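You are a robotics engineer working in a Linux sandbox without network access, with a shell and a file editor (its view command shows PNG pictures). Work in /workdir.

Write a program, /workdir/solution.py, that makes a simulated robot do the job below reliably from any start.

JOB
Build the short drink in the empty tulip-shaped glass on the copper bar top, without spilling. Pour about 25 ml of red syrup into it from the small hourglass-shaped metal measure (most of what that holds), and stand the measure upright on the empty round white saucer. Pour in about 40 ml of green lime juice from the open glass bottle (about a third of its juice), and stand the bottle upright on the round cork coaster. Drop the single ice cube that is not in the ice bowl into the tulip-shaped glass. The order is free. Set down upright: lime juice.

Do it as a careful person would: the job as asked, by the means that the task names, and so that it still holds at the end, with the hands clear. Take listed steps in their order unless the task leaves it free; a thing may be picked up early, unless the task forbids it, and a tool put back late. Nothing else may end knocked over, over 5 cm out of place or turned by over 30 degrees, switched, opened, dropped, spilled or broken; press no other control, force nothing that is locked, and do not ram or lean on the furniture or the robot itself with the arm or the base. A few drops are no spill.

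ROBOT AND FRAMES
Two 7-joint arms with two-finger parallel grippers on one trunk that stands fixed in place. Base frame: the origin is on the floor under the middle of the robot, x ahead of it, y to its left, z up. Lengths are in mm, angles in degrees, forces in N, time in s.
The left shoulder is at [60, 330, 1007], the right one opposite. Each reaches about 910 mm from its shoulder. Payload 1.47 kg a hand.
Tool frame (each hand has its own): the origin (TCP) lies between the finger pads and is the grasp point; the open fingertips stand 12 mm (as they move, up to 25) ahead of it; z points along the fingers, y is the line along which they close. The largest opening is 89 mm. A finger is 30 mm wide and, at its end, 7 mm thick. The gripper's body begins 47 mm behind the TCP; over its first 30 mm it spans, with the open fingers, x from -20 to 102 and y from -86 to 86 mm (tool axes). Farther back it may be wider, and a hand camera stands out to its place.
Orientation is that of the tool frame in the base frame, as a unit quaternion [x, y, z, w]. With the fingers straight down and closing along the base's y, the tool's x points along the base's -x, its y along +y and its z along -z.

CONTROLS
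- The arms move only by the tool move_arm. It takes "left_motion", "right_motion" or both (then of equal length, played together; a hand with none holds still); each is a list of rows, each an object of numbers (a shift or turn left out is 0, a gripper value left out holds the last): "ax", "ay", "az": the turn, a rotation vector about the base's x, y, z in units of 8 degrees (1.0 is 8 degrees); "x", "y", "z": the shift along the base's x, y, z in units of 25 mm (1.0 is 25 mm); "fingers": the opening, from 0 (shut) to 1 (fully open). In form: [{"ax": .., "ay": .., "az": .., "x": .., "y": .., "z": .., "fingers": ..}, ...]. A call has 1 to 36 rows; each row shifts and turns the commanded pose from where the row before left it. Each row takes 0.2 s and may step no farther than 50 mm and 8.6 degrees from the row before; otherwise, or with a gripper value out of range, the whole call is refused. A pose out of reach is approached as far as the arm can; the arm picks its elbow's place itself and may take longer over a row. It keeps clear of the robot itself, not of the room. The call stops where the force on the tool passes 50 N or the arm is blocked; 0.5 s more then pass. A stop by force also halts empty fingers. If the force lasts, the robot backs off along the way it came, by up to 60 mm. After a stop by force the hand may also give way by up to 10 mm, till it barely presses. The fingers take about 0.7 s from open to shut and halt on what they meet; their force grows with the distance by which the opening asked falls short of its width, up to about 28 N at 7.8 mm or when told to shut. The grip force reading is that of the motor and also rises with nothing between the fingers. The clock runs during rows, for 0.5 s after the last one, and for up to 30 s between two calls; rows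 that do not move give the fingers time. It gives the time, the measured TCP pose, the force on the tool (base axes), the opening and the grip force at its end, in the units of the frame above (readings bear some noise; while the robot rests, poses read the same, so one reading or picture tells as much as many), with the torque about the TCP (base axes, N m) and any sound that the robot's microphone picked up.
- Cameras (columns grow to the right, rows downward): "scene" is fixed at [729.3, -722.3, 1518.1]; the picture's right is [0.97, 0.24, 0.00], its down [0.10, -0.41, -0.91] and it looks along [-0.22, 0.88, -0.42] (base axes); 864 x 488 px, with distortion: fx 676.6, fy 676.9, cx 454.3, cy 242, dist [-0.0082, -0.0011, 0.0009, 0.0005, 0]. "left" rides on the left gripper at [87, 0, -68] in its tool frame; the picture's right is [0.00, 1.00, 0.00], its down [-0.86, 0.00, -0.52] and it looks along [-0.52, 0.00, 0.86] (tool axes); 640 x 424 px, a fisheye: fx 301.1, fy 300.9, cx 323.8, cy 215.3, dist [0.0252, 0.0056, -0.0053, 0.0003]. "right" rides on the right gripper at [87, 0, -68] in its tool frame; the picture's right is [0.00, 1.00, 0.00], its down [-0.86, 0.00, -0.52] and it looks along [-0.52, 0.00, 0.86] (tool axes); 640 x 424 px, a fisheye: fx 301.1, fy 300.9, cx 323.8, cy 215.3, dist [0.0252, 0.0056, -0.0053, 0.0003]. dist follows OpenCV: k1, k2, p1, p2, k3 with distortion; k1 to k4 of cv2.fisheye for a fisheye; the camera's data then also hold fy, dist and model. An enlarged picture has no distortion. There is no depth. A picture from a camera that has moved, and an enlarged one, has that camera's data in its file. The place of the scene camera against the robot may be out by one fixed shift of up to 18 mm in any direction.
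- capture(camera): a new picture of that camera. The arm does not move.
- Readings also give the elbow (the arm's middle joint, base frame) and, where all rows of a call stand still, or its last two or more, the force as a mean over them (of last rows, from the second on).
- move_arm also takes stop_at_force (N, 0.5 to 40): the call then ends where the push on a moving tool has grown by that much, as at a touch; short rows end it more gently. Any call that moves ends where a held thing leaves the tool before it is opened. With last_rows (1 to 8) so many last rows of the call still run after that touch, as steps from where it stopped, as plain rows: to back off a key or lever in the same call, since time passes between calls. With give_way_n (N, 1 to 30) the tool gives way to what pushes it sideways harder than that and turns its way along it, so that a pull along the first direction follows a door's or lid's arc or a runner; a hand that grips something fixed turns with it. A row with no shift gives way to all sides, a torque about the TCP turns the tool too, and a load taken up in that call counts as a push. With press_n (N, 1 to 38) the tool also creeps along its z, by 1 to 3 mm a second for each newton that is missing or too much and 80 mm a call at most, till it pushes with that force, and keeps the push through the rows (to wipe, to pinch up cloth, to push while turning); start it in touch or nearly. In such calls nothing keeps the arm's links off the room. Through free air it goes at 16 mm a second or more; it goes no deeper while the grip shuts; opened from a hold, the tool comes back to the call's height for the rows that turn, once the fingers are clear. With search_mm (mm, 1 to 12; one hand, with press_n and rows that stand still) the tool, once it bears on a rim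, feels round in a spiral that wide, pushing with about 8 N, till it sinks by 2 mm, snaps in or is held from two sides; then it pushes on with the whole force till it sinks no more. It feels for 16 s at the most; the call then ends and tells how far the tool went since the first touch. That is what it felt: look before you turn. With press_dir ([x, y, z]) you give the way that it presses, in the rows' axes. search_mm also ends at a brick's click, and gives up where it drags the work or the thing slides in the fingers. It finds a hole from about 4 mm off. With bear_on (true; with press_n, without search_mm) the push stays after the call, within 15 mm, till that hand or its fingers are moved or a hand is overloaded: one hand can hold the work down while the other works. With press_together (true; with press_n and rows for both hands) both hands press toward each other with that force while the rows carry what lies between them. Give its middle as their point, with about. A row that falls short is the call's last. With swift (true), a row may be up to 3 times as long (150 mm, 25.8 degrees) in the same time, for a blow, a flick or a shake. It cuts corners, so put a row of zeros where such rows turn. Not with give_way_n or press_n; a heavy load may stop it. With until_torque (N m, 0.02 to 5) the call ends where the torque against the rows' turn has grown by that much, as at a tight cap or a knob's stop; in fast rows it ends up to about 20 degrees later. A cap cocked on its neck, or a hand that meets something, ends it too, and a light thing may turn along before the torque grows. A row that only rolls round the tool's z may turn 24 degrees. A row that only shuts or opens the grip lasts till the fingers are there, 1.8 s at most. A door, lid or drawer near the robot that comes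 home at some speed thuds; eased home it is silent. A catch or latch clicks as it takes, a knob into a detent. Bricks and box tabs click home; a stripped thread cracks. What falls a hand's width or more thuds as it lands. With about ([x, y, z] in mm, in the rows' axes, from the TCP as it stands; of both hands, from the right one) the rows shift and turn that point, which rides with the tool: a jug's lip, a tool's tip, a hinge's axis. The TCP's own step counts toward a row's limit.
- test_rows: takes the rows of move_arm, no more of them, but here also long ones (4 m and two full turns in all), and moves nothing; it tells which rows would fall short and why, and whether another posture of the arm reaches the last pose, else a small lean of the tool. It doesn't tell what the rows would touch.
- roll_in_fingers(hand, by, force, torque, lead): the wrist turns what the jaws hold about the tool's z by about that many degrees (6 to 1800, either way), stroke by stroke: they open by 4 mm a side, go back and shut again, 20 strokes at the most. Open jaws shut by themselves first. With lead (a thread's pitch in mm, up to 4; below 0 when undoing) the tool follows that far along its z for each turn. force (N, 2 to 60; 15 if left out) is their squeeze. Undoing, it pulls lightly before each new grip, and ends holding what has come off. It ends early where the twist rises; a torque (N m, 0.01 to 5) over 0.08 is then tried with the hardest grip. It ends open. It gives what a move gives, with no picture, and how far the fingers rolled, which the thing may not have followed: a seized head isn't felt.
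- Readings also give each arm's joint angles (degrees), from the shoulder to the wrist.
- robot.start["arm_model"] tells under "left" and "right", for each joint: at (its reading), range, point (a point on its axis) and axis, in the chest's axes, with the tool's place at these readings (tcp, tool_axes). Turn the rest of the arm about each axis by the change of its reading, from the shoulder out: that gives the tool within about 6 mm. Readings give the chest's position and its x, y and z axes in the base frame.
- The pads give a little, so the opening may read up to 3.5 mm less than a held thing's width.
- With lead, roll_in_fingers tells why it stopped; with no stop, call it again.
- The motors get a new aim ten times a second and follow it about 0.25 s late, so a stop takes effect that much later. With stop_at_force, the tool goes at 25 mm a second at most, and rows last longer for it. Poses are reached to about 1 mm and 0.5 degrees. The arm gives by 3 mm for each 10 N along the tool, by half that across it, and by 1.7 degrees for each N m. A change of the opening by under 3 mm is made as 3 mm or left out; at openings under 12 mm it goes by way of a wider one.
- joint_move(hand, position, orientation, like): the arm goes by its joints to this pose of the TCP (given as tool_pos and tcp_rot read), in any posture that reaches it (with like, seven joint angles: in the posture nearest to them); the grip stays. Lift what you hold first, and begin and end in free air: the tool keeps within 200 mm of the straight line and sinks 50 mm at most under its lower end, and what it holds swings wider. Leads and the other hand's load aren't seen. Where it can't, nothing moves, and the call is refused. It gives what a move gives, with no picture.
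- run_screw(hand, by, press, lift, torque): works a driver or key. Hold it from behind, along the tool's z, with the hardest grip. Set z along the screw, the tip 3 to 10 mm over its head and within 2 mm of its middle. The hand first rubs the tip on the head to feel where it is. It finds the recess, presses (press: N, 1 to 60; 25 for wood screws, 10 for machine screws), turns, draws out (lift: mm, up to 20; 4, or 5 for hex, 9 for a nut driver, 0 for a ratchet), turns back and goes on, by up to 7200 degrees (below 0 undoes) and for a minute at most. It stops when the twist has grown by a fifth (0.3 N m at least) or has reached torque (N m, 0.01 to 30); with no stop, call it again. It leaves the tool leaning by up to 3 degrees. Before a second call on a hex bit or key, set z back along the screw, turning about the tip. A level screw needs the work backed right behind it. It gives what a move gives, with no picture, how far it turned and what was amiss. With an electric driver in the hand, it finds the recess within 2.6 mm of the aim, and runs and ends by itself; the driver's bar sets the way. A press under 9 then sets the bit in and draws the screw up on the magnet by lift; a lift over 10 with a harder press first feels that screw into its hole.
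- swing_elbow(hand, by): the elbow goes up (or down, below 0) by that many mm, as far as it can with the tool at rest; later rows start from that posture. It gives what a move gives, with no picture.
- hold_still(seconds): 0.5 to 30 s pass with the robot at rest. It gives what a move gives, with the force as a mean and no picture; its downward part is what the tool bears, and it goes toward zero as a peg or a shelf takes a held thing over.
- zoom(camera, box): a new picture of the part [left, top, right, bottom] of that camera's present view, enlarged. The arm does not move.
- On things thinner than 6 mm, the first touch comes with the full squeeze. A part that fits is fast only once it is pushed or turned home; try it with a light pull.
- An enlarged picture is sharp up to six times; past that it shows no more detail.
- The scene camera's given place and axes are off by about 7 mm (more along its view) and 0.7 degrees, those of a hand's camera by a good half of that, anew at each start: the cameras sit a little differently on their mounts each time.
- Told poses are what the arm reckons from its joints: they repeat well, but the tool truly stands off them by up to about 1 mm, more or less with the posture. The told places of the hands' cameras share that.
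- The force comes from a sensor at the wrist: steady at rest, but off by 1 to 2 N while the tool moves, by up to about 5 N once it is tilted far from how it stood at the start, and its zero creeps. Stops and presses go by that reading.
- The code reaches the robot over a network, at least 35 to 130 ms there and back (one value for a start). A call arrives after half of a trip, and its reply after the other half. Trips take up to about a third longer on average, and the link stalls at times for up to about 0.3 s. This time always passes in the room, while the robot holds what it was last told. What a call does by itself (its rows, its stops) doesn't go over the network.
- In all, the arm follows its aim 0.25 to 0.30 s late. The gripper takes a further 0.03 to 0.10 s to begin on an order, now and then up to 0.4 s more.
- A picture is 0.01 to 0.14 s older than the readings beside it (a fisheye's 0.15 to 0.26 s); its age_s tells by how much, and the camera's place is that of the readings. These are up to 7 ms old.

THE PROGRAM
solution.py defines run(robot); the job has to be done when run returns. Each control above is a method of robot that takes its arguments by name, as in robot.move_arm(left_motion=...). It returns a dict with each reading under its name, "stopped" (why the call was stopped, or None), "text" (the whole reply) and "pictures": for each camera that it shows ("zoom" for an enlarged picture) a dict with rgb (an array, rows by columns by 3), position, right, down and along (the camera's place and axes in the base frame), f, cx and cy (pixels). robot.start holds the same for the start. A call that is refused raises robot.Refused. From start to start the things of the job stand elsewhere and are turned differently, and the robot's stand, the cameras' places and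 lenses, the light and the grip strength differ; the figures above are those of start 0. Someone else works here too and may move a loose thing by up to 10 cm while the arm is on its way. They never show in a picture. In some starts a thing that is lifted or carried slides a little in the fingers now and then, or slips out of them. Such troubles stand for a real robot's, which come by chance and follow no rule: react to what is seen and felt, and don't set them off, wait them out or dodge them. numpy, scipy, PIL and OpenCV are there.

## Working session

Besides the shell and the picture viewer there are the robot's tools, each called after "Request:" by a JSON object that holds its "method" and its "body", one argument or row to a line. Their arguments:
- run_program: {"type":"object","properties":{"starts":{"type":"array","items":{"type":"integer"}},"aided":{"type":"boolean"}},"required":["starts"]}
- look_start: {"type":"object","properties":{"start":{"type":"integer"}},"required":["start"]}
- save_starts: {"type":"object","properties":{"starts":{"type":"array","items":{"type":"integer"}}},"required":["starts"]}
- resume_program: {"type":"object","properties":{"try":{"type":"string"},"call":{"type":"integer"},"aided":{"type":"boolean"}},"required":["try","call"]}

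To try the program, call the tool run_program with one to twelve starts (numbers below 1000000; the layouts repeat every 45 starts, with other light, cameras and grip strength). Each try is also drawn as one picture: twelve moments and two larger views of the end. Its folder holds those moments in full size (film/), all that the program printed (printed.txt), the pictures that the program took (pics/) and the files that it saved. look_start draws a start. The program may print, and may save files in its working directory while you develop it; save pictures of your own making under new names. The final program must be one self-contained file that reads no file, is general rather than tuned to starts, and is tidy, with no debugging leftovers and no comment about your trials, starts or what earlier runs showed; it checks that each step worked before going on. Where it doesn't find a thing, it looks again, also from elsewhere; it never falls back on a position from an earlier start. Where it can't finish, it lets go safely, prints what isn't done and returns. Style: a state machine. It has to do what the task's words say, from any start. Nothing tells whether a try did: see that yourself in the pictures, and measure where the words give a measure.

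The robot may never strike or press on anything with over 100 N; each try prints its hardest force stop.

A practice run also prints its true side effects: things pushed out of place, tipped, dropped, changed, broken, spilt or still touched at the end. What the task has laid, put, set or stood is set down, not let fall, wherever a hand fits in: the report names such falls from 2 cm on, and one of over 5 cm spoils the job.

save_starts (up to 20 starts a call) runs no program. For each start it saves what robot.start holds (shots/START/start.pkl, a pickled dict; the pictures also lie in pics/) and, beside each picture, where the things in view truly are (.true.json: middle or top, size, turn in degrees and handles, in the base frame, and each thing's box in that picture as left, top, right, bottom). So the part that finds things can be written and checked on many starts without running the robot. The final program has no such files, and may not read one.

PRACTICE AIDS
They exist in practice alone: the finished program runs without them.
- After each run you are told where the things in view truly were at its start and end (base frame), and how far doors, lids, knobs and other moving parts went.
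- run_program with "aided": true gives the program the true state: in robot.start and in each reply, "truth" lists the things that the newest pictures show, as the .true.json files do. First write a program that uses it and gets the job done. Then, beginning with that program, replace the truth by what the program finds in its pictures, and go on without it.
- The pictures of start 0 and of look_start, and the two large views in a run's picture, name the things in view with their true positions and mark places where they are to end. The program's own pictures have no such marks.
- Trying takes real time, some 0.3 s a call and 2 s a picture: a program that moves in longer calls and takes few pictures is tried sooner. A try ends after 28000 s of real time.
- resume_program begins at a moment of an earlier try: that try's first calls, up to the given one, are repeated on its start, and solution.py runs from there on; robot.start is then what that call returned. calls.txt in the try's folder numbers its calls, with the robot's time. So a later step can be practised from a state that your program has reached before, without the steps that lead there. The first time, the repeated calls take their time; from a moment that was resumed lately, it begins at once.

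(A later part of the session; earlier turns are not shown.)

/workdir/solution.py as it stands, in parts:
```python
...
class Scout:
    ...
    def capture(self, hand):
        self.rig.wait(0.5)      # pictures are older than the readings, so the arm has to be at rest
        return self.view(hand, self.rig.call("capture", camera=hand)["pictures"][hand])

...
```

View /workdir/view/a.png

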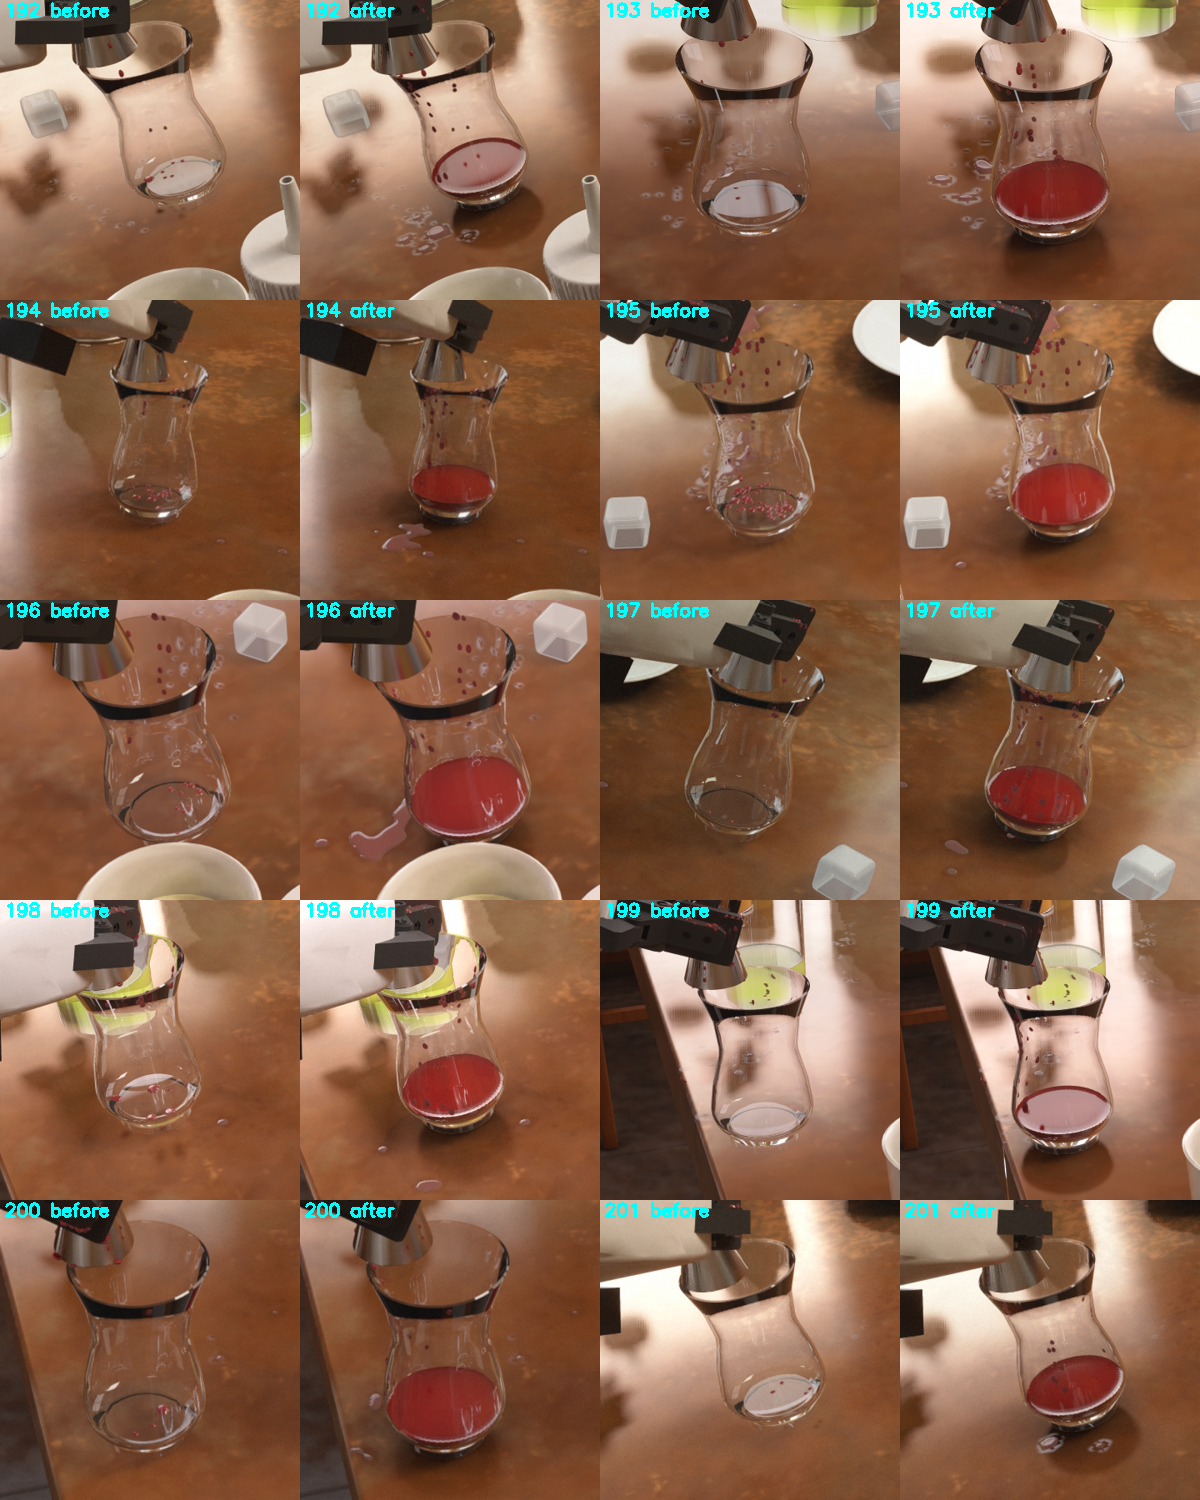

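View /workdir/view/b.png

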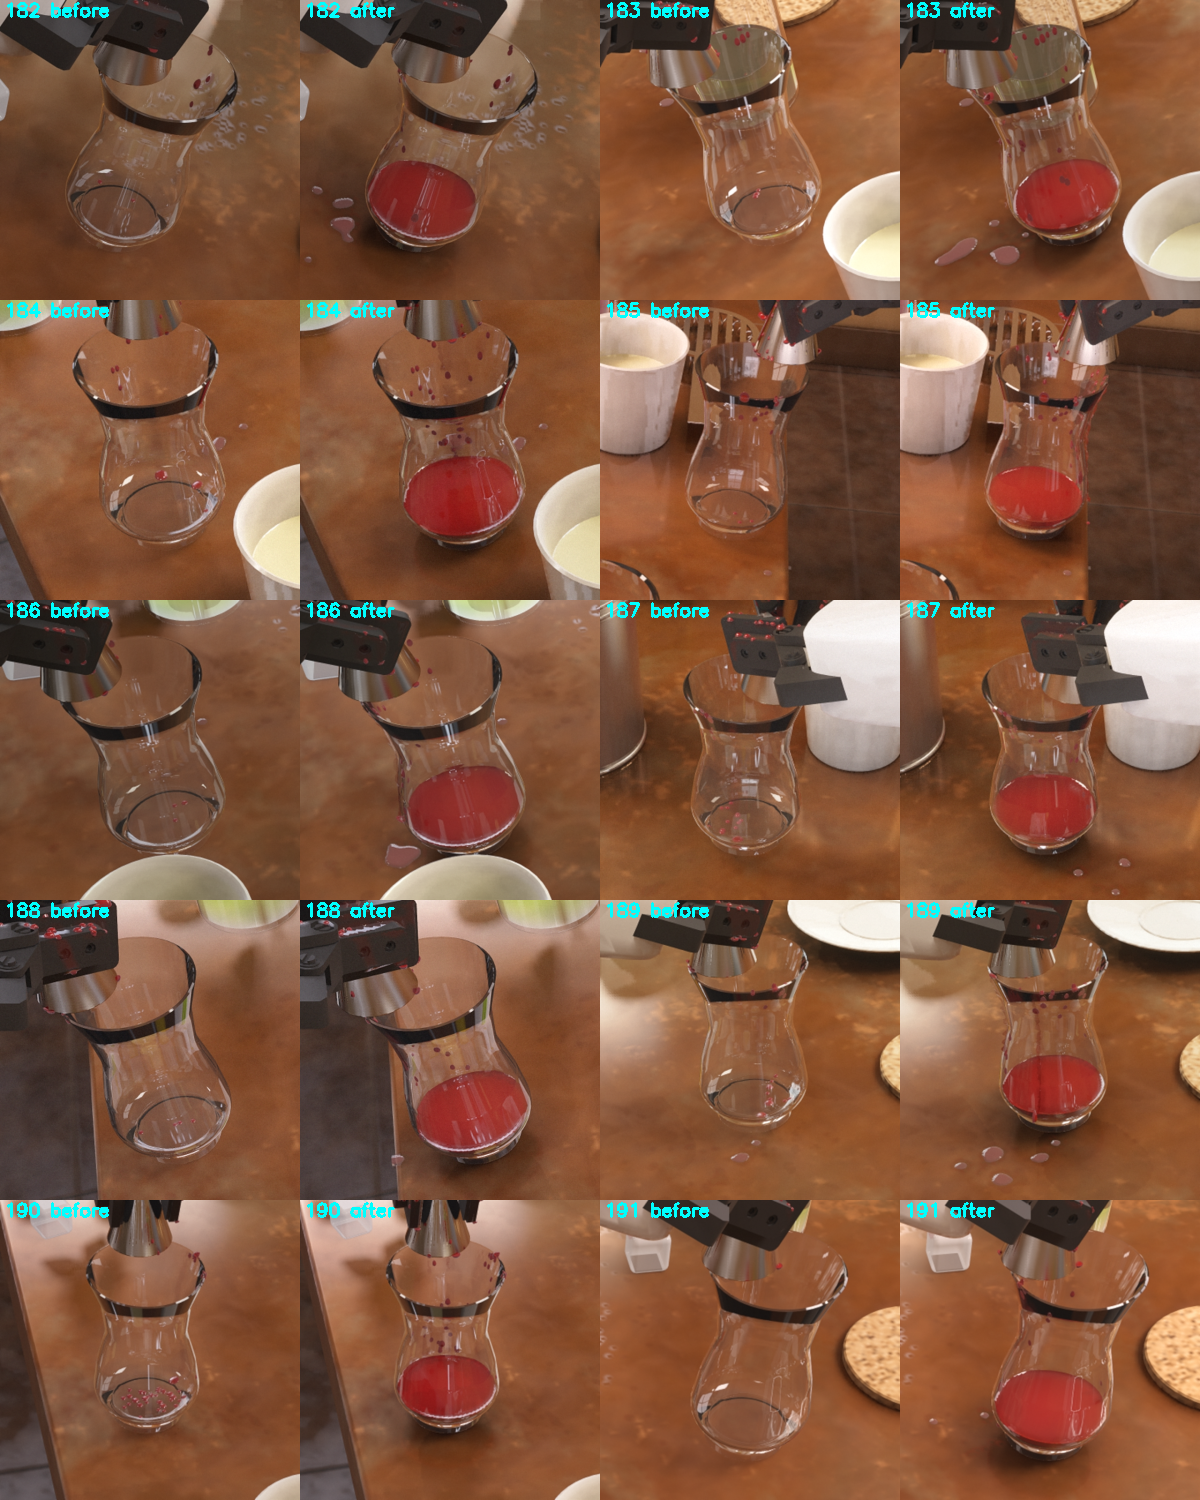

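```bash
cd /workdir && ls runs | awk -F_ '{print $1}' | uniq -c | tr '\n' ' '; echo; for f in runs/0[5-7]*/log.txt; do if grep -q "in hand lifted" $f; then echo "== $f"; grep -E "in hand|side|TAKE|BRING" $f | awk '/BRING measure/{p=1} /TAKE/{n++} n==1' | cut -c1-140; fi; done | head -230
```

```text
      1 004       1 005       1 006       1 007       1 008       1 009       1 010       1 011       1 012       1 013       1 014       1 015       1 016       1 017       1 018       4 019       1 020       1 021       1 022       1 023       1 024       1 025       1 026       1 027       1 028       6 029       6 030       6 031       1 032       1 033       2 034       6 036       1 037       1 038       1 039       1 040       1 041       1 042       6 043       6 044       6 045      10 046       8 047       1 049       1 050      10 051       1 052       1 053       1 054       1 056       1 057       1 058       1 059       1 060       1 061       1 062       1 063       1 064      10 065      12 066       1 067       1 068       1 069       1 070       8 071      10 072      10 073      10 074 
== runs/066_start119/log.txt
 536 #97 t101.3 TAKE
 576 #112 t155.6    in hand lifted tilt 14 middle off [-6.5  1.   0.8] w 28.0 F 28
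== runs/066_start120/log.txt
 539 #94 t97.8 TAKE
 573 #104 t146.3    in hand lifted tilt 0 middle off [ 0.9 -0.5  1.3] w 28.3 F 27
== runs/066_start121/log.txt
 491 #95 t104.4 TAKE
 523 #108 t156.2    in hand lifted tilt 0 middle off [0.3 0.2 1.1] w 28.4 F 25
== runs/066_start124/log.txt
 573 #96 t101.9 TAKE
 602 #110 t152.2    in hand lifted tilt 1 middle off [2.  0.8 1. ] w 26.0 F 27
== runs/066_start125/log.txt
 586 #98 t103.0 TAKE
 615 #108 t150.5    in hand lifted tilt 0 middle off [ 0.2 -0.1  0.3] w 27.6 F 27
== runs/066_start126/log.txt
 518 #93 t106.6 TAKE
 552 #104 t156.6    in hand lifted tilt 0 middle off [ 0.3 -0.4  1.2] w 28.0 F 22
== runs/066_start127/log.txt
 512 #94 t104.4 TAKE
 548 #105 t153.2    in hand lifted tilt 0 middle off [ 0.6 -0.5  1.2] w 29.2 F 27
== runs/066_start128/log.txt
 546 #96 t104.0 TAKE
 580 #107 t152.9    in hand lifted tilt 0 middle off [ 1.   0.1 -0.1] w 28.0 F 24
== runs/066_start129/log.txt
 520 #95 t105.0 TAKE
 557 #108 t157.0    in hand lifted tilt 1 middle off [-0.3  0.3  1. ] w 28.1 F 24
== runs/066_start130/log.txt
 532 #95 t102.8 TAKE
 566 #105 t150.6    in hand lifted tilt 0 middle off [ 1.  -0.8  1.8] w 28.5 F 27
== runs/070_start164/log.txt
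 155 #94 t96.8 TAKE
 191 #104 t143.8    in hand lifted tilt 0 middle off [-0.8 -0.3 -1.7] w 26.9 F 23
 191 #104 t143.8 BRING measure left width 26.9
 306 #112 t193.1    in hand carried pour tilt 0 middle off [-1.5  0.1 -1.6] w 26.9 F 22
 319 #117 t200.0    side [0.] pitch [18.1] ahead [[-32.6   0.   17. ]]
 348 #125 t209.7    in hand poured tilt 1 middle off [-1.6  0.  -1.4] w 26.9 F 22
 372 #134 t228.3    in hand carried stand tilt 1 middle off [-1.3  0.5 -1.6] w 26.9 F 22
== runs/071_start165/log.txt
 434 #94 t96.0 TAKE
 475 #105 t145.4    in hand lifted tilt 0 middle off [0.9 0.1 1.8] w 27.9 F 27
 475 #105 t145.4 BRING measure left width 27.9
 570 #111 t177.8    in hand carried pour tilt 0 middle off [ 0.3 -0.1  2. ] w 27.9 F 27
 591 #117 t186.9    side [0.] pitch [17.3] ahead [[-32.7   0.   16.5]]
 680 #135 t215.5    in hand poured tilt 1 middle off [-0.2 -0.5  2.3] w 27.6 F 26
== runs/071_start166/log.txt
 431 #97 t103.0 TAKE
 476 #108 t151.5    in hand lifted tilt 0 middle off [-0.3 -1.2  1.4] w 27.5 F 19
 476 #108 t151.5 BRING measure right width 27.5
 573 #114 t181.4    in hand carried pour tilt 0 middle off [-0.1 -0.3  0.7] w 27.5 F 19
 593 #120 t189.9    side [20.] pitch [21.5] ahead [[-32.2   0.   22. ]]
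 629 #128 t199.4    in hand poured tilt 0 middle off [ 0.3 -0.2  1.2] w 27.5 F 19
 659 #137 t218.1    in hand carried stand tilt 0 middle off [-0.1 -0.5  0.8] w 27.5 F 19
== runs/071_start167/log.txt
 513 #95 t97.6 TAKE
 545 #105 t142.4    in hand lifted tilt 0 middle off [ 0.6 -0.3 -0.9] w 70.4 F 28
 556 #110 t150.4    in hand carried stand tilt 0 middle off [-0.  -0.3 -1. ] w 70.4 F 28
== runs/071_start168/log.txt
 383 #93 t100.4 TAKE
 430 #107 t151.8    in hand lifted tilt 1 middle off [2.4 0.1 2.4] w 29.2 F 26
 430 #107 t151.8 BRING measure left width 29.2
 636 #117 t214.4    in hand carried pour tilt 3 middle off [-1.6 -0.1  3.7] w 26.9 F 26
 656 #123 t222.7    side [0.] pitch [32.2] ahead [[-30.7   0.   25.9]]
 697 #131 t232.5    in hand poured tilt 3 middle off [-1.4  0.3  3.1] w 26.9 F 26
 737 #141 t257.1    in hand carried stand tilt 5 middle off [-1.3  0.1  3.4] w 26.4 F 25
== runs/071_start169/log.txt
 435 #96 t97.7 TAKE
 479 #108 t148.8    in hand lifted tilt 0 middle off [0.8 0.2 1.6] w 28.4 F 27
 479 #108 t148.8 BRING measure right width 28.4
 584 #114 t182.3    in hand carried pour tilt 0 middle off [ 1.2 -0.   1.8] w 28.1 F 27
 604 #120 t189.9    side [0.] pitch [28.3] ahead [[-31.3   0.   23.3]]
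 642 #128 t199.7    in hand poured tilt 0 middle off [ 0.4 -0.1  1.9] w 28.1 F 27
 671 #136 t216.6    in hand carried stand tilt 0 middle off [ 0.7 -0.5  1.5] w 28.1 F 27
== runs/071_start170/log.txt
 435 #91 t99.6 TAKE
 475 #102 t148.7    in hand lifted tilt 0 middle off [ 0.7 -0.   0.7] w 27.9 F 27
 475 #102 t148.7 BRING measure left width 27.9
 612 #109 t190.0    in hand carried pour tilt 0 middle off [0.5 0.1 1.1] w 27.9 F 27
 629 #114 t197.5    side [20.] pitch [20.1] ahead [[-32.4   0.   22. ]]
 667 #122 t207.5    in hand poured tilt 0 middle off [ 0.4 -0.4  0.6] w 27.9 F 27
 698 #131 t225.4    in hand carried stand tilt 0 middle off [1.  0.  1.1] w 27.9 F 27
== runs/071_start171/log.txt
 431 #94 t97.8 TAKE
 473 #104 t146.2    in hand lifted tilt 1 middle off [-0.4  0.6 -1.2] w 27.6 F 27
 473 #104 t146.2 BRING measure left width 27.6
 669 #113 t203.6    in hand carried pour tilt 1 middle off [-1.1  0.5 -1. ] w 27.6 F 27
 693 #120 t213.1    side [0.] pitch [26.] ahead [[-31.6   0.   24.4]]
 733 #128 t222.9    in hand poured tilt 0 middle off [-0.9  0.4 -1.4] w 27.2 F 26
 767 #136 t241.2    in hand carried stand tilt 0 middle off [-0.7  0.3 -1.5] w 27.2 F 26
== runs/071_start172/log.txt
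 396 #94 t100.4 TAKE
 442 #104 t147.3    in hand lifted tilt 1 middle off [1.1 0.3 1.1] w 28.9 F 27
 442 #104 t147.3 BRING measure left width 28.9
 587 #112 t192.9    in hand carried pour tilt 0 middle off [-1.5  0.1  0.9] w 27.6 F 24
 605 #117 t199.7    side [0.] pitch [31.4] ahead [[-30.8   0.   24.8]]
 647 #125 t210.7    in hand poured tilt 0 middle off [-0.9  0.7  0.8] w 27.6 F 23
 682 #133 t231.8    in hand carried stand tilt 0 middle off [-0.8  0.3  0.7] w 27.6 F 23
```

```bash
cd /workdir && cat parts/c_arm.py; cat dev/env.py dev/x_from.py dev/variant.json dev/build.py
```

```text
# ---------------------------------------------------------------- the arms and the room they need

def fingertip(opening):
    """How far the fingertips stand ahead of the TCP."""
    return np.interp(opening, [22, 44, 71, 89], [25, 24, 19, 12])


def hand_balls(opening):
    """Centres (tool frame) and radii of balls that cover the hand at these openings."""
    half, tip = np.asarray(opening, float) / 2, fingertip(opening)
    out, back = np.interp(opening, [0, 44, 89], [46, 64, 78]), np.interp(opening, [0, 44, 89], [-44, -51, -70])
    balls = [(94, 0, -83, 20), (60, 0, -106, 12), (0, 0, -160, 44), (-42, 0, -94, 17), (-42, 0, -108, 17)]
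    for side in (-1, 1):
        balls += [(x, side * (half + y), tip - z, r) for x in (-9, 9) for y, z, r in ((5, 5, 6), (7, 21, 8))]
        balls += [(0, side * (half + 13), tip - 45, 14), (0, side * (half + 12 + out) / 2, (tip - 45 + back) / 2, 13),
                  (0, side * out, back, 11), (0, side * 22, -90, 31), (0, side * 14, -125, 36)]
        balls += [(x, side * y, z, 15) for x in (-10, 10) for y, z in ((13, -61), (39, -56))]
    centres = np.stack([np.stack(np.broadcast_arrays(x, y, z, half)[:3], -1) for x, y, z, _ in balls], -2)
    return centres.astype(float), np.array([ball[3] for ball in balls], float)


class Arm:
    """Kinematics of one arm, for many postures at once."""

    TURN_LENGTH = 200.0     # mm of error that a radian of error counts for
    LEAST_FREEDOM = 12.0    # nearer to a singular posture, there is no telling where the elbow goes
    # Balls that cover the links of the right arm: joint, place from it in the zero posture, radius.
    LINKS = np.array([
        (1, 0, 62, 10, 70), (1, 0, 66, 100, 66), (1, 0, 0, 150, 54), (1, 0, 0, 205, 54),
        (2, 8, 4, -42, 55), (2, 52, 24, 0, 55),
        (3, 0, -30, 0, 54), (3, 0, -73, 0, 55), (3, -40, -72, 45, 55), (3, -76, -70, 84, 56), (3, -78, -8, 90, 56),
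        (3, -78, 0, 142, 53), (3, -78, 0, 190, 52),
        (4, 0, -10, -112, 52), (4, 0, -46, -72, 48), (4, 0, -50, -30, 47), (4, 0, -48, 6, 48),
        (5, 0, 14, 0, 48), (5, -40, 10, 2, 48), (5, -76, 0, 4, 48), (5, -76, 0, 50, 45)])
    UPPER, OUTER = slice(0, 4), slice(12, 26)       # the balls of the upper arm, and from the wrist to the hand

    def __init__(self, model, chest, rng):
        self.rng = rng
        self.low, self.high = np.radians(model["range"]).T
        self.high[5] = min(self.high[5], np.radians(155.0))     # short of folding the hand onto the forearm
        points, axes, tcp, tool = (np.array(model[key]) for key in ("point", "axis", "tcp", "tool_axes"))
        self._take_as_zero(points + chest, unit(axes), tcp + chest, Rotation.from_matrix(tool.T).as_matrix())
        self._take_as_zero(*self.forward(-np.radians(model["at"])))
        self.shoulder = self.points[0]
        self.link_places = self.LINKS[:, 1:4] * [1.0, -np.sign(self.shoulder[1]), 1.0]      # mirrored for the left arm
        self.seeds, keys = map(np.concatenate, zip(*(self._draw_seeds(10000) for _ in range(15))))
        self.seed_index = cKDTree(keys)

    def _draw_seeds(self, count):
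        """Postures over the bar top to start a search from, and the keys of their poses."""
        seeds = self.rng.uniform(self.low + 0.2, self.high - 0.2, (count, 7))
        points, _, _, tool = self.forward(seeds)
        usable = (points[:, 3, 2] > self.shoulder[2] - 20) & (points[:, 6, 2] > TABLE) & (points[:, 6, 0] > 50)
        return seeds[usable], self._pose_key(points[usable, 6], tool[usable])

    def _take_as_zero(self, points, axes, tcp, tool):
        self.points, self.axes, self.tcp, self.tool = points, axes, tcp, tool
        self.cross = np.cross(np.eye(3), axes[:, None])

    @staticmethod
    def _pose_key(flange, tool):
        return np.c_[flange - 97.0 * tool[:, :, 2], 150.0 * tool[:, :, 2], 60.0 * tool[:, :, 0]]

    def frames(self, q):
        """The point on each joint, and the orientation of the link behind it."""
        angle = q[..., None, None]
        rots = np.eye(3) + np.sin(angle) * self.cross + (1 - np.cos(angle)) * (self.cross @ self.cross)
        points = np.empty(q.shape + (3,))
        points[..., 0, :] = self.points[0]
        for i in range(1, 7):
            points[..., i, :] = points[..., i - 1, :] + rots[..., i - 1, :, :] @ (self.points[i] - self.points[i - 1])
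            rots[..., i, :, :] = rots[..., i - 1, :, :] @ rots[..., i, :, :]
        return points, rots

    def _tool_pose(self, points, rots):
        return points[..., 6, :] + rots[..., 6, :, :] @ (self.tcp - self.points[6]), rots[..., 6, :, :] @ self.tool

    def forward(self, q):
        """Joint points, joint axes, tool place and tool orientation."""
        points, rots = self.frames(q)
        return (points, apply(rots, self.axes), *self._tool_pose(points, rots))

    def jacobian(self, q):
        """How the tool shifts and turns with each joint, and the tool pose."""
        points, axes, tcp, tool = self.forward(q)
        return np.concatenate([np.cross(axes, tcp[..., None, :] - points), self.TURN_LENGTH * axes], -1), tcp, tool

    def step(self, q, place, rot, damping):
        """The least joint step toward a tool pose, and the error before it."""
        jac, tcp, tool = self.jacobian(q)
        twist = np.cross(np.swapaxes(tool, -1, -2), np.swapaxes(rot, -1, -2)).sum(-2) / 2
        sine = np.linalg.norm(twist, axis=-1, keepdims=True)
        angle = np.arctan2(sine, ((tool * rot).sum((-1, -2))[..., None] - 1) / 2)
        error = np.concatenate([place - tcp, self.TURN_LENGTH * twist * angle / np.maximum(sine, 1e-9)], -1)
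        gram = np.swapaxes(jac, -1, -2) @ jac + damping ** 2 * np.eye(6)
        return (jac @ np.linalg.solve(gram, error[..., None]))[..., 0], np.linalg.norm(error, axis=-1)

    def swung(self, q, by):
        """The postures with the elbow swung a little, by so many degrees of joint travel, the tool at rest."""
        return q + np.radians(by) * np.linalg.svd(self.jacobian(q)[0])[0][..., 6]

    def freedom(self, q):
        """How far the tool gets in its hardest direction for a radian of joint travel."""
        jac = self.jacobian(q)[0]
        return np.sqrt(np.maximum(np.linalg.eigvalsh(np.swapaxes(jac, -1, -2) @ jac)[..., 0], 1e-6))

    @staticmethod
    def cramp(q):
        """A cost for postures that joint moves are loath to take: far folded, the upper arm plumb or far askew."""
        lean, fold = np.degrees(q[..., 1]), np.degrees(q[..., 3])
        askew = np.hypot(lean * np.sin(q[..., 0]), np.minimum(lean * np.cos(q[..., 0]), 0))
        return np.maximum([fold - 150.0, 10.0 - np.abs(lean), askew - 38.0], 0).sum(0) / 4.0

    def solve(self, place, rot, q=None):
        """Postures for tool poses, near q or else drawn by chance, and which of them are good."""
        if q is None:
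            near = self.seed_index.query(self._pose_key(place - 150.0 * rot[:, :, 2], rot), k=12)[1]
            q = self.seeds[near[np.arange(len(near)), self.rng.integers(0, 12, len(near))]]
        for damping in [40.0] * 4 + [12.0] * 4 + [3.0] * 5:
            dq, error = self.step(q, place, rot, damping)
            dq *= np.minimum(1, 0.6 / np.maximum(np.abs(dq).max(-1, keepdims=True), 1e-9))
            q = np.clip(q + dq, self.low + 0.15, self.high - 0.15)
        return q, error < 0.5

    def follow(self, q, places, rots):
        """The postures along tool paths, and the strain of each: 1 at a limit or a singular spot."""
        postures, strain = [], np.zeros(len(q))
        for i in range(places.shape[1]):
            before, errors = q, []
            for damping in (6.0, 3.0, 2.0):
                dq, error = self.step(q, places[:, i], rots[:, i], damping)
                q = q + np.clip(dq, -0.6, 0.6)
                errors.append(error)
            haste = np.abs(q - before).max(-1) * self.TURN_LENGTH / (errors[0] + 3.0)
            play = np.minimum(q - self.low, self.high - q).min(-1)
            singular = self.LEAST_FREEDOM / self.freedom(q)
            strain = np.max([strain, haste / 6.0, errors[-1] / 3.0, np.exp((0.1 - play) / 0.15), singular], 0)
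            postures.append(q)
        return np.stack(postures, 1), strain

    def body(self, q, opening):
        """Centres of the balls that cover the links and the hand, their radii, and the tool pose."""
        points, rots = self.frames(q)
        tcp, tool = self._tool_pose(points, rots)
        joint = self.LINKS[:, 0]
        links = points[..., joint, :] + apply(rots[..., joint, :, :], self.link_places)
        hand, radii = hand_balls(opening)
        centres = np.concatenate([links, tcp[..., None, :] + hand @ np.swapaxes(tool, -1, -2)], -2)
        return centres, np.r_[self.LINKS[:, 4], radii], tcp, tool

    def outline(self, q):
        """Fewer, larger balls (x, y, z, radius) that cover the arm in these postures."""
        centres, radii, tcp, tool = self.body(q, MAX_OPENING)
        count = len(self.LINKS) + 3
        centres = np.concatenate([centres[..., :count, :], (tcp - 45 * tool[..., 2])[..., None, :]], -2)
        sizes = np.broadcast_to(np.r_[radii[:count], 85.0], centres.shape[:-1])
        return np.concatenate([centres, sizes[..., None]], -1)


@dataclass(frozen=True)
class Room:
    """What stands in the way of an arm."""
    field: np.ndarray           # distances to the clutter, on a grid
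    things: dict                # the things of the job: where their feet are
    cube_yaw: float = 0.0
    other: np.ndarray = None    # the outline of the other arm

    CELL, FAR = 4.0, 110.0
    LOW, HIGH = np.array([200.0, -800.0, TABLE]), np.array([1120.0, 820.0, TABLE + 340])
    GRID = [np.arange(low, high, 4.0, dtype=np.float32) for low, high in zip(LOW, HIGH)]

    @classmethod
    def field_of(cls, heights):
        """Distances to a height map that is laid on the grid."""
        field = np.full([len(axis) for axis in cls.GRID], cls.FAR, np.float32)
        for top in np.arange(10.0, heights.max() + 10, 10.0):
            aside = cv2.distanceTransform((heights <= top - 10).astype(np.uint8), cv2.DIST_L2, 5) * cls.CELL
            above = np.maximum(cls.GRID[2] - TABLE - top, 0).astype(np.float32)
            np.minimum(field, np.sqrt(np.minimum(aside, cls.FAR)[..., None] ** 2 + above ** 2), out=field)
        return field

    def without(self, *names):
        return replace(self, things={name: foot for name, foot in self.things.items() if name not in names})

    def eased(self, by):
        """The room with so much less margin on the clutter that stands close by the things of the job."""
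        x, y, z = np.meshgrid(*self.GRID, indexing="ij", sparse=True)
        near = np.any([(x - a) ** 2 + (y - b) ** 2 + (z - c) ** 2 < 160.0 ** 2 for a, b, c in self.things.values()], 0)
        return replace(self, field=self.field + np.float32(by) * (near & (self.field > 0)))

    def distance(self, points):
        nearest = np.full(points.shape[:-1], self.FAR, np.float32)
        low = (points[..., 2] < TABLE + 300) & (points[..., 0] > self.LOW[0])
        points = points[low].astype(np.float32)
        index = np.clip(((points - self.LOW) / self.CELL + 0.5).astype(np.int32), 0, np.array(self.field.shape) - 1)
        found = self.field[tuple(index.T)]
        for name, foot in self.things.items():
            found = np.minimum(found, SHAPES[name].distance(foot, points))
        nearest[low] = found
        return nearest

    def spare(self, arm, q, opening, load=None):
        """The least spare room of each posture; `load` are held points in the tool frame."""
        centres, radii, tcp, tool = arm.body(q, opening)
        link = np.arange(len(radii)) < len(arm.LINKS)
        x, y, z = np.moveaxis(centres, -1, 0)
        clutter = self.distance(centres) - radii - np.where(link, 8.0, 4.0)
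        table = np.hypot(np.maximum(TABLE_FRONT - x, 0), np.maximum(z - TABLE, 0)) - radii
        post = np.minimum(np.minimum(np.hypot(x, y) - 70.0, z - 800.0), x + 165.0) - radii      # and the space behind
        x, y, z, outer = x[..., arm.OUTER], y[..., arm.OUTER], z[..., arm.OUTER], radii[arm.OUTER]
        stands = np.sqrt((x - 60.0) ** 2 + (np.abs(y) - 330.0) ** 2 + np.maximum(z - 1060.0, 0) ** 2) - 120.0 - outer
        fold = np.linalg.norm(centres[..., arm.OUTER, None, :] - centres[..., None, arm.UPPER, :], axis=-1)
        fold = (fold - radii[arm.UPPER]).min(-1) - outer - 8.0
        table = np.where(link, table - 8.0, 6.0 * (table - 2.0))
        spare = np.min([gaps.min(-1) for gaps in (clutter, table, post, stands, fold)], 0)
        if load is not None:
            spare = np.minimum(spare, self.distance(tcp[..., None, :] + load @ np.swapaxes(tool, -1, -2)).min(-1) - 3.0)
        if self.other is not None:
            theirs = self.other.reshape(-1, 4)
            for ball in np.moveaxis(arm.outline(q), -2, 0):
                apart = (cdist(ball[..., :3].reshape(-1, 3), theirs[:, :3]) - theirs[:, 3]).min(1)
                spare = np.minimum(spare, apart.reshape(spare.shape) - ball[..., 3] - 25.0)
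        return spare


import pickle,sys,time,glob; sys.path.insert(0,'/workdir/dev')
for f in sorted(glob.glob('/workdir/parts/*.py')): exec(compile(open(f).read(),f,'exec'))
from mont import mont
np.set_printoptions(precision=1,suppress=True,linewidth=180)
NAMES={'glass':'tulip glass','measure':'spirit measure','bottle':'lime juice bottle','cube':'ice cube','coaster':'coaster','saucer':'saucer'}
def shots(run): return pickle.load(open(f'/workdir/runs/{run}/shots.pkl','rb'))
def surveyed(run): return pickle.load(open(f'/workdir/runs/{run}/survey.pkl','rb'))
def true_heights(T,m=3):
    H=np.zeros((len(Room.GRID[0]),len(Room.GRID[1])))
    for k,t in T.items():
        if isinstance(k,tuple) and t.get('foot_top_z',[0,0])[1]>TABLE:
            c=t['centre']; r=max(t['size'][:2])/2
            H=np.maximum(H,(t['foot_top_z'][1]-TABLE)*(np.hypot(Room.GRID[0][:,None]-c[0],Room.GRID[1]-c[1])<r+m))
    return H
def true_things(T): return {k:np.r_[T[v]['centre'][:2],T[v]['foot_top_z'][0]] for k,v in NAMES.items()}
_ARMS={}
def arms_of(st):
    if not _ARMS: _ARMS.update({h:Arm(st['arm_model'][h],np.array(st['chest position']),np.random.default_rng(0)) for h in HANDS})
    return _ARMS
def to_view(s,arms):
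    balls=[]
    for h in HANDS:
        c,r,_,_=arms[h].body(s['joints'][h],s.get('openings',{}).get(h,89.))
        if h==s['hand']:
            p,R=s['pose']; hb,hr=hand_balls(s.get('openings',{}).get(h,89.)); c[len(Arm.LINKS):]=p+hb@R.T
            keep=np.ones(len(r),bool); keep[len(Arm.LINKS):len(Arm.LINKS)+2]=False; c,r=c[keep],r[keep]
        balls.append(np.c_[c,r+2])
    return View(s,s['hand'],np.concatenate(balls))
def load_views(run):
    views,T,st=surveyed(run); arms=arms_of(st)
    return [to_view(s,arms) for s in views],T,st
import os
def calibrated(run):
    V,T,st=load_views(run); f=f'/workdir/runs/{run}/mount.pkl'
    if not os.path.exists(f): pickle.dump(mount_errors(V),open(f,'wb'))
    E=pickle.load(open(f,'rb'))
    return [v.mount(E[v.camera]) for v in V],T,st,E
def job_shots(run):
    S,E,T,ST=pickle.load(open(f'/workdir/runs/{run}/shots.pkl','rb')); return S,E,T,ST
def job_view(s,E): return View(s,s['hand'],s['balls']).mount(E[s['hand']])
def true_foot(s,n): t=s['truth'][n]; return np.r_[t['centre'][:2],t['foot_top_z'][0]]
def scatter(x,y,c,lx='',ly='',size=560):
    im=np.full((size,size,3),255,np.uint8); x0,x1,y0,y1=x.min(),x.max(),y.min(),y.max()
    cols=cv2.applyColorMap(np.clip(c*255,0,255).astype(np.uint8)[:,None],cv2.COLORMAP_TURBO)[:,0]
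    for i in np.argsort(c): cv2.circle(im,(int(20+(x[i]-x0)/(x1-x0)*(size-40)),int(size-20-(y[i]-y0)/(y1-y0)*(size-50))),3,cols[i].tolist(),-1)
    cv2.putText(im,f'{lx} {x0:.0f}..{x1:.0f}  {ly} {y0:.0f}..{y1:.0f}',(5,16),0,0.55,(0,0,0),1); cv2.rectangle(im,(0,0),(size-1,size-1),(0,0,0)); return im
def MAKE(robot):
    d = '/workdir/runs/' + FROM[0]; n = FROM[1]; start = int(FROM[0].split('start')[1]); NCALL[0] = n
    robot.start = {**pickle.load(open(f'/workdir/shots/{start}/start.pkl', 'rb')), **robot.hold_still(seconds=0.5), 'pictures': pickle.load(open(f'/workdir/shots/{start}/start.pkl', 'rb'))['pictures']}
    job = Job(robot)
    try: s = pickle.loads(pickle.load(open(d + '/snaps.pkl', 'rb'))[n])
    except FileNotFoundError:
        things, yaw, (_, to_pour, to_stand) = pickle.load(open(d + f'/plan{n}.pkl', 'rb'))
        s = dict(state='plan', heights=np.load(d + f'/heights{n}.npy'), room=(things, yaw), errors=pickle.load(open(d + '/shots.pkl', 'rb'))[1],
                 rests={h: job.rig.joints(h) for h in HANDS}, job=dict(to_pour=to_pour, to_stand=to_stand), moves=[], hold=None)
    HEIGHTS[0] = s['heights']; vars(job).update(s['job']); job.scout.errors, job.scout.rests = s['errors'], s['rests']
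    job.room = s['room'] and Room(Room.field_of(s['heights'].astype(np.float32)), *s['room'])
    job.moves = [Move(*m[:4], Batch(m[4])) for m in s['moves']]
    if s['hold']:
        job.hold = Hold.__new__(Hold); vars(job.hold).update({k: Batch(v) if k in ('plan', 'hint') and v else v for k, v in s['hold'].items()}, rig=job.rig, scout=job.scout, room=job.room, pace=BRIMFUL if s['hold']['name'] == 'measure' in job.to_pour else STEADY)
    first = [State[s['state'].upper()]]; survey = job.survey
    job.survey = lambda: first.pop() if first else survey()
    return job
{"hand":"left","foot":[381.6,141.0],"lifts":[[0,0,25],[0,0,40],[30,0,0]],"waits":[2,5]}
import sys,glob
# usage: build.py [dev files...]  -> solution.py
parts=[p for p in sorted(glob.glob('parts/*.py'))]
skip=[a[1:] for a in sys.argv[1:] if a.startswith('-')]
src=''.join(open(p).read().rstrip('\n')+'\n\n\n' for p in parts if p.split('/')[1][0] not in skip).rstrip('\n')+'\n'
for f in sys.argv[1:]:
    if not f.startswith('-'): src+='\n\n'+open(f).read()
open('solution.py','w').write(src); compile(src,'solution.py','exec'); print(len(src.split('\n')),'lines')
```

```bash
cd /workdir && cat > /tmp/peek.py <<'E'
import numpy as np, cv2
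from scipy.spatial.transform import Rotation
def run(robot):
    s=robot.start
    hand=min(('left','right'),key=lambda h:abs(s[h+'_grip_width']-28))
    r=robot.capture(camera=hand)
    R=Rotation.from_quat(r[hand+'_tcp_rot']).as_matrix(); p=np.array(r[hand+'_tool_pos'])
    t=[t for t in r['truth'] if t['name']=='spirit measure'][0]
    print(hand,r['clock'],p,'pitch %.1f yaw %.1f'%(np.degrees(-np.arcsin(R[2,2])),np.degrees(np.arctan2(R[1,2],R[0,2]))),'w',r[hand+'_grip_width'],'F',r[hand+'_gripper_force'])
    print(t, ((t['centre']-p)@R).round(1))
E
cp /tmp/peek.py solution.py
```

```text
(no output)
```

Request:
{"method": "resume_program", "body": {
  "try": "074_start195",
  "call": 107,
  "aided": true
}}

```text
start 195: the program crashed; ended at 150 s after 1 calls; force stops 0; side effects: jigger is still touched; picture: runs/075_start195/film.png
truly, at the start (base frame, mm): spirit measure middle [612.0, 333.0, 984.0], turned 158.0 degrees; tulip glass middle [559.0, 95.0, 995.0], turned -157.0 degrees; saucer middle [756.0, 224.0, 950.0], turned 150.0 degrees; lime juice bottle middle [403.0, 16.0, 1025.0], turned 136.0 degrees; coaster middle [762.0, 26.0, 943.0], turned -73.0 degrees; ice cube middle [474.0, 114.0, 952.0], turned -111.0 degrees; mint sprig middle [438.0, 390.0, 1106.0], turned 64.0 degrees; nozzle cap middle [525.0, -288.0, 1113.0], turned 90.0 degrees; juice cup middle [472.0, -182.0, 975.0], turned 90.0 degrees; hibiscus syrup bottle middle [525.0, -288.0, 1021.0], turned 90.0 degrees; cocktail strainer middle [418.0, -271.0, 947.0], turned 90.0 degrees; long mocktail middle [438.0, 390.0, 1018.0], turned 90.0 degrees; tin lid middle [666.0, -156.0, 1085.0], turned 118.0 degrees; bottle cap middle [406.0, 516.0, 1106.0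], turned 100.0 degrees; nozzle cap middle [489.0, 486.0, 1113.0], turned 90.0 degrees; tea tin middle [666.0, -156.0, 1015.0], turned 118.0 degrees
truly, at the end (base frame, mm): spirit measure middle [613.0, 332.0, 1009.0], turned 158.0 degrees; tulip glass middle [559.0, 95.0, 995.0], turned -157.0 degrees; saucer middle [756.0, 224.0, 950.0], turned 150.0 degrees; lime juice bottle middle [403.0, 16.0, 1025.0], turned 136.0 degrees; coaster middle [762.0, 26.0, 943.0], turned -73.0 degrees; ice cube middle [474.0, 114.0, 952.0], turned -111.0 degrees; tea tin middle [627.0, 485.0, 1015.0], turned 59.0 degrees; long mocktail middle [438.0, 390.0, 1018.0], turned 90.0 degrees; tin lid middle [627.0, 485.0, 1085.0], turned 59.0 degrees; tea syrup bottle middle [489.0, 486.0, 1021.0], turned 90.0 degrees; mint sprig middle [438.0, 390.0, 1106.0], turned 64.0 degrees; nozzle cap middle [489.0, 486.0, 1113.0], turned 90.0 degrees; glass bottle middle [406.0, 516.0, 1025.0], turned 100.0 degrees; bottle cap middle [406.0, 516.0, 1106.0], turned 100.0 degrees; garnish plate middle [531.0, 643.0, 951.0], turned 92.0 degrees; lime middle [495.0, 641.0, 968.0], turned 93.0 degrees
Traceback (most recent call last):
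  File "solution.py", line 7, in run
    R=Rotation.from_quat(r[hand+'_tcp_rot']).as_matrix(); p=np.array(r[hand+'_tool_pos'])
                         ~^^^^^^^^^^^^^^^^^
KeyError: 'left_tcp_rot'
```

Request:
{"method": "resume_program", "body": {
  "try": "074_start195",
  "call": 110,
  "aided": true
}}

```text
start 195: the program crashed; ended at 175 s after 1 calls; force stops 0; side effects: jigger is still touched; picture: runs/076_start195/film.png
truly, at the start (base frame, mm): spirit measure middle [612.0, 333.0, 984.0], turned 158.0 degrees; tulip glass middle [559.0, 95.0, 995.0], turned -157.0 degrees; saucer middle [756.0, 224.0, 950.0], turned 150.0 degrees; lime juice bottle middle [403.0, 16.0, 1025.0], turned 136.0 degrees; coaster middle [762.0, 26.0, 943.0], turned -73.0 degrees; ice cube middle [474.0, 114.0, 952.0], turned -111.0 degrees; mint sprig middle [438.0, 390.0, 1106.0], turned 64.0 degrees; nozzle cap middle [525.0, -288.0, 1113.0], turned 90.0 degrees; juice cup middle [472.0, -182.0, 975.0], turned 90.0 degrees; hibiscus syrup bottle middle [525.0, -288.0, 1021.0], turned 90.0 degrees; cocktail strainer middle [418.0, -271.0, 947.0], turned 90.0 degrees; long mocktail middle [438.0, 390.0, 1018.0], turned 90.0 degrees; tin lid middle [666.0, -156.0, 1085.0], turned 118.0 degrees; bottle cap middle [406.0, 516.0, 1106.0], turned 100.0 degrees; nozzle cap middle [489.0, 486.0, 1113.0], turned 90.0 degrees; tea tin middle [666.0, -156.0, 1015.0], turned 118.0 degrees
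truly, at the end (base frame, mm): spirit measure middle [578.0, 257.0, 1214.0], turned 140.0 degrees; tulip glass middle [559.0, 95.0, 995.0], turned -157.0 degrees; saucer middle [756.0, 224.0, 950.0], turned 150.0 degrees; lime juice bottle middle [403.0, 16.0, 1025.0], turned 136.0 degrees; coaster middle [762.0, 26.0, 943.0], turned -73.0 degrees; ice cube middle [474.0, 114.0, 952.0], turned -111.0 degrees; mint sprig middle [438.0, 390.0, 1106.0], turned 64.0 degrees; tin lid middle [627.0, 485.0, 1085.0], turned 59.0 degrees; nozzle cap middle [489.0, 486.0, 1113.0], turned 90.0 degrees; long mocktail middle [438.0, 390.0, 1018.0], turned 90.0 degrees; tea syrup bottle middle [489.0, 486.0, 1021.0], turned 90.0 degrees; tea tin middle [627.0, 485.0, 1015.0], turned 59.0 degrees; bottle cap middle [406.0, 516.0, 1106.0], turned 100.0 degrees; tea carafe middle [460.0, -660.0, 1065.0], turned 90.0 degrees; steel straw middle [435.0, -780.0, 1043.0], turned 108.0 degrees; steel straw middle [440.0, -788.0, 1043.0], turned -38.0 degrees
Traceback (most recent call last):
  File "solution.py", line 7, in run
    R=Rotation.from_quat(r[hand+'_tcp_rot']).as_matrix(); p=np.array(r[hand+'_tool_pos'])
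                         ~^^^^^^^^^^^^^^^^^
KeyError: 'left_tcp_rot'
```

Request:
{"method": "resume_program", "body": {
  "try": "074_start195",
  "call": 113,
  "aided": true
}}

```text
start 195: the program crashed; ended at 199 s after 1 calls; force stops 0; side effects: jigger is still touched; picture: runs/077_start195/film.png
truly, at the start (base frame, mm): spirit measure middle [612.0, 333.0, 984.0], turned 158.0 degrees; tulip glass middle [559.0, 95.0, 995.0], turned -157.0 degrees; saucer middle [756.0, 224.0, 950.0], turned 150.0 degrees; lime juice bottle middle [403.0, 16.0, 1025.0], turned 136.0 degrees; coaster middle [762.0, 26.0, 943.0], turned -73.0 degrees; ice cube middle [474.0, 114.0, 952.0], turned -111.0 degrees; mint sprig middle [438.0, 390.0, 1106.0], turned 64.0 degrees; nozzle cap middle [525.0, -288.0, 1113.0], turned 90.0 degrees; juice cup middle [472.0, -182.0, 975.0], turned 90.0 degrees; hibiscus syrup bottle middle [525.0, -288.0, 1021.0], turned 90.0 degrees; cocktail strainer middle [418.0, -271.0, 947.0], turned 90.0 degrees; long mocktail middle [438.0, 390.0, 1018.0], turned 90.0 degrees; tin lid middle [666.0, -156.0, 1085.0], turned 118.0 degrees; bottle cap middle [406.0, 516.0, 1106.0], turned 100.0 degrees; nozzle cap middle [489.0, 486.0, 1113.0], turned 90.0 degrees; tea tin middle [666.0, -156.0, 1015.0], turned 118.0 degrees
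truly, at the end (base frame, mm): spirit measure middle [539.0, 97.0, 1104.0], turned 105.0 degrees; tulip glass middle [559.0, 95.0, 995.0], turned -157.0 degrees; saucer middle [756.0, 224.0, 950.0], turned 150.0 degrees; lime juice bottle middle [403.0, 16.0, 1025.0], turned 136.0 degrees; coaster middle [762.0, 26.0, 943.0], turned -73.0 degrees; ice cube middle [474.0, 114.0, 952.0], turned -111.0 degrees; tin lid middle [666.0, -156.0, 1085.0], turned 118.0 degrees; mint sprig middle [438.0, 390.0, 1106.0], turned 64.0 degrees; tea tin middle [666.0, -156.0, 1015.0], turned 118.0 degrees; juice cup middle [472.0, -182.0, 975.0], turned 90.0 degrees; long mocktail middle [438.0, 390.0, 1018.0], turned 90.0 degrees; tea carafe middle [460.0, -660.0, 1065.0], turned 90.0 degrees; steel straw middle [435.0, -780.0, 1043.0], turned 108.0 degrees; steel straw middle [440.0, -788.0, 1043.0], turned -38.0 degrees; steel straw middle [415.0, -810.0, 1044.0], turned -144.0 degrees; shaker top middle [450.0, -535.0, 1004.0], turned 90.0 degrees
Traceback (most recent call last):
  File "solution.py", line 7, in run
    R=Rotation.from_quat(r[hand+'_tcp_rot']).as_matrix(); p=np.array(r[hand+'_tool_pos'])
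                         ~^^^^^^^^^^^^^^^^^
KeyError: 'left_tcp_rot'
```

```bash
cd /workdir && cp dev/solution_clean_v4.py solution.py; ls runs | tail -4
```

```text
074_start201
075_start195
076_start195
077_start195
```

```bash
cd /workdir && sed -i "s/    r=robot.capture(camera=hand)/    r={**s,**robot.capture(camera=hand)}/" /tmp/peek.py && cp /tmp/peek.py solution.py
```

```text
(no output)
```

Request:
{"method": "resume_program", "body": {
  "try": "074_start195",
  "call": 107,
  "aided": true
}}

```text
start 195: the program ran to its end; ended at 150 s after 1 calls; force stops 0; side effects: jigger is still touched; picture: runs/078_start195/film.png
truly, at the start (base frame, mm): spirit measure middle [612.0, 333.0, 984.0], turned 158.0 degrees; tulip glass middle [559.0, 95.0, 995.0], turned -157.0 degrees; saucer middle [756.0, 224.0, 950.0], turned 150.0 degrees; lime juice bottle middle [403.0, 16.0, 1025.0], turned 136.0 degrees; coaster middle [762.0, 26.0, 943.0], turned -73.0 degrees; ice cube middle [474.0, 114.0, 952.0], turned -111.0 degrees; mint sprig middle [438.0, 390.0, 1106.0], turned 64.0 degrees; nozzle cap middle [525.0, -288.0, 1113.0], turned 90.0 degrees; juice cup middle [472.0, -182.0, 975.0], turned 90.0 degrees; hibiscus syrup bottle middle [525.0, -288.0, 1021.0], turned 90.0 degrees; cocktail strainer middle [418.0, -271.0, 947.0], turned 90.0 degrees; long mocktail middle [438.0, 390.0, 1018.0], turned 90.0 degrees; tin lid middle [666.0, -156.0, 1085.0], turned 118.0 degrees; bottle cap middle [406.0, 516.0, 1106.0], turned 100.0 degrees; nozzle cap middle [489.0, 486.0, 1113.0], turned 90.0 degrees; tea tin middle [666.0, -156.0, 1015.0], turned 118.0 degrees
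truly, at the end (base frame, mm): spirit measure middle [613.0, 332.0, 1009.0], turned 158.0 degrees; tulip glass middle [559.0, 95.0, 995.0], turned -157.0 degrees; saucer middle [756.0, 224.0, 950.0], turned 150.0 degrees; lime juice bottle middle [403.0, 16.0, 1025.0], turned 136.0 degrees; coaster middle [762.0, 26.0, 943.0], turned -73.0 degrees; ice cube middle [474.0, 114.0, 952.0], turned -111.0 degrees; tea tin middle [627.0, 485.0, 1015.0], turned 59.0 degrees; long mocktail middle [438.0, 390.0, 1018.0], turned 90.0 degrees; tin lid middle [627.0, 485.0, 1085.0], turned 59.0 degrees; tea syrup bottle middle [489.0, 486.0, 1021.0], turned 90.0 degrees; mint sprig middle [438.0, 390.0, 1106.0], turned 64.0 degrees; nozzle cap middle [489.0, 486.0, 1113.0], turned 90.0 degrees; glass bottle middle [406.0, 516.0, 1025.0], turned 100.0 degrees; bottle cap middle [406.0, 516.0, 1106.0], turned 100.0 degrees; garnish plate middle [531.0, 643.0, 951.0], turned 92.0 degrees; lime middle [495.0, 641.0, 968.0], turned 93.0 degrees
left 150.3 [ 606.2  325.8 1005.5] pitch 27.6 yaw 44.6 w 28.0 F 27.2
{'name': 'spirit measure', 'centre': [613.0, 332.0, 1009.0], 'size': [44.0, 42.0, 88.0], 'yaw': 158.0, 'tilt': 0, 'foot_top_z': [965.0, 1053.0]} [7.4 0.3 6.5]
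```

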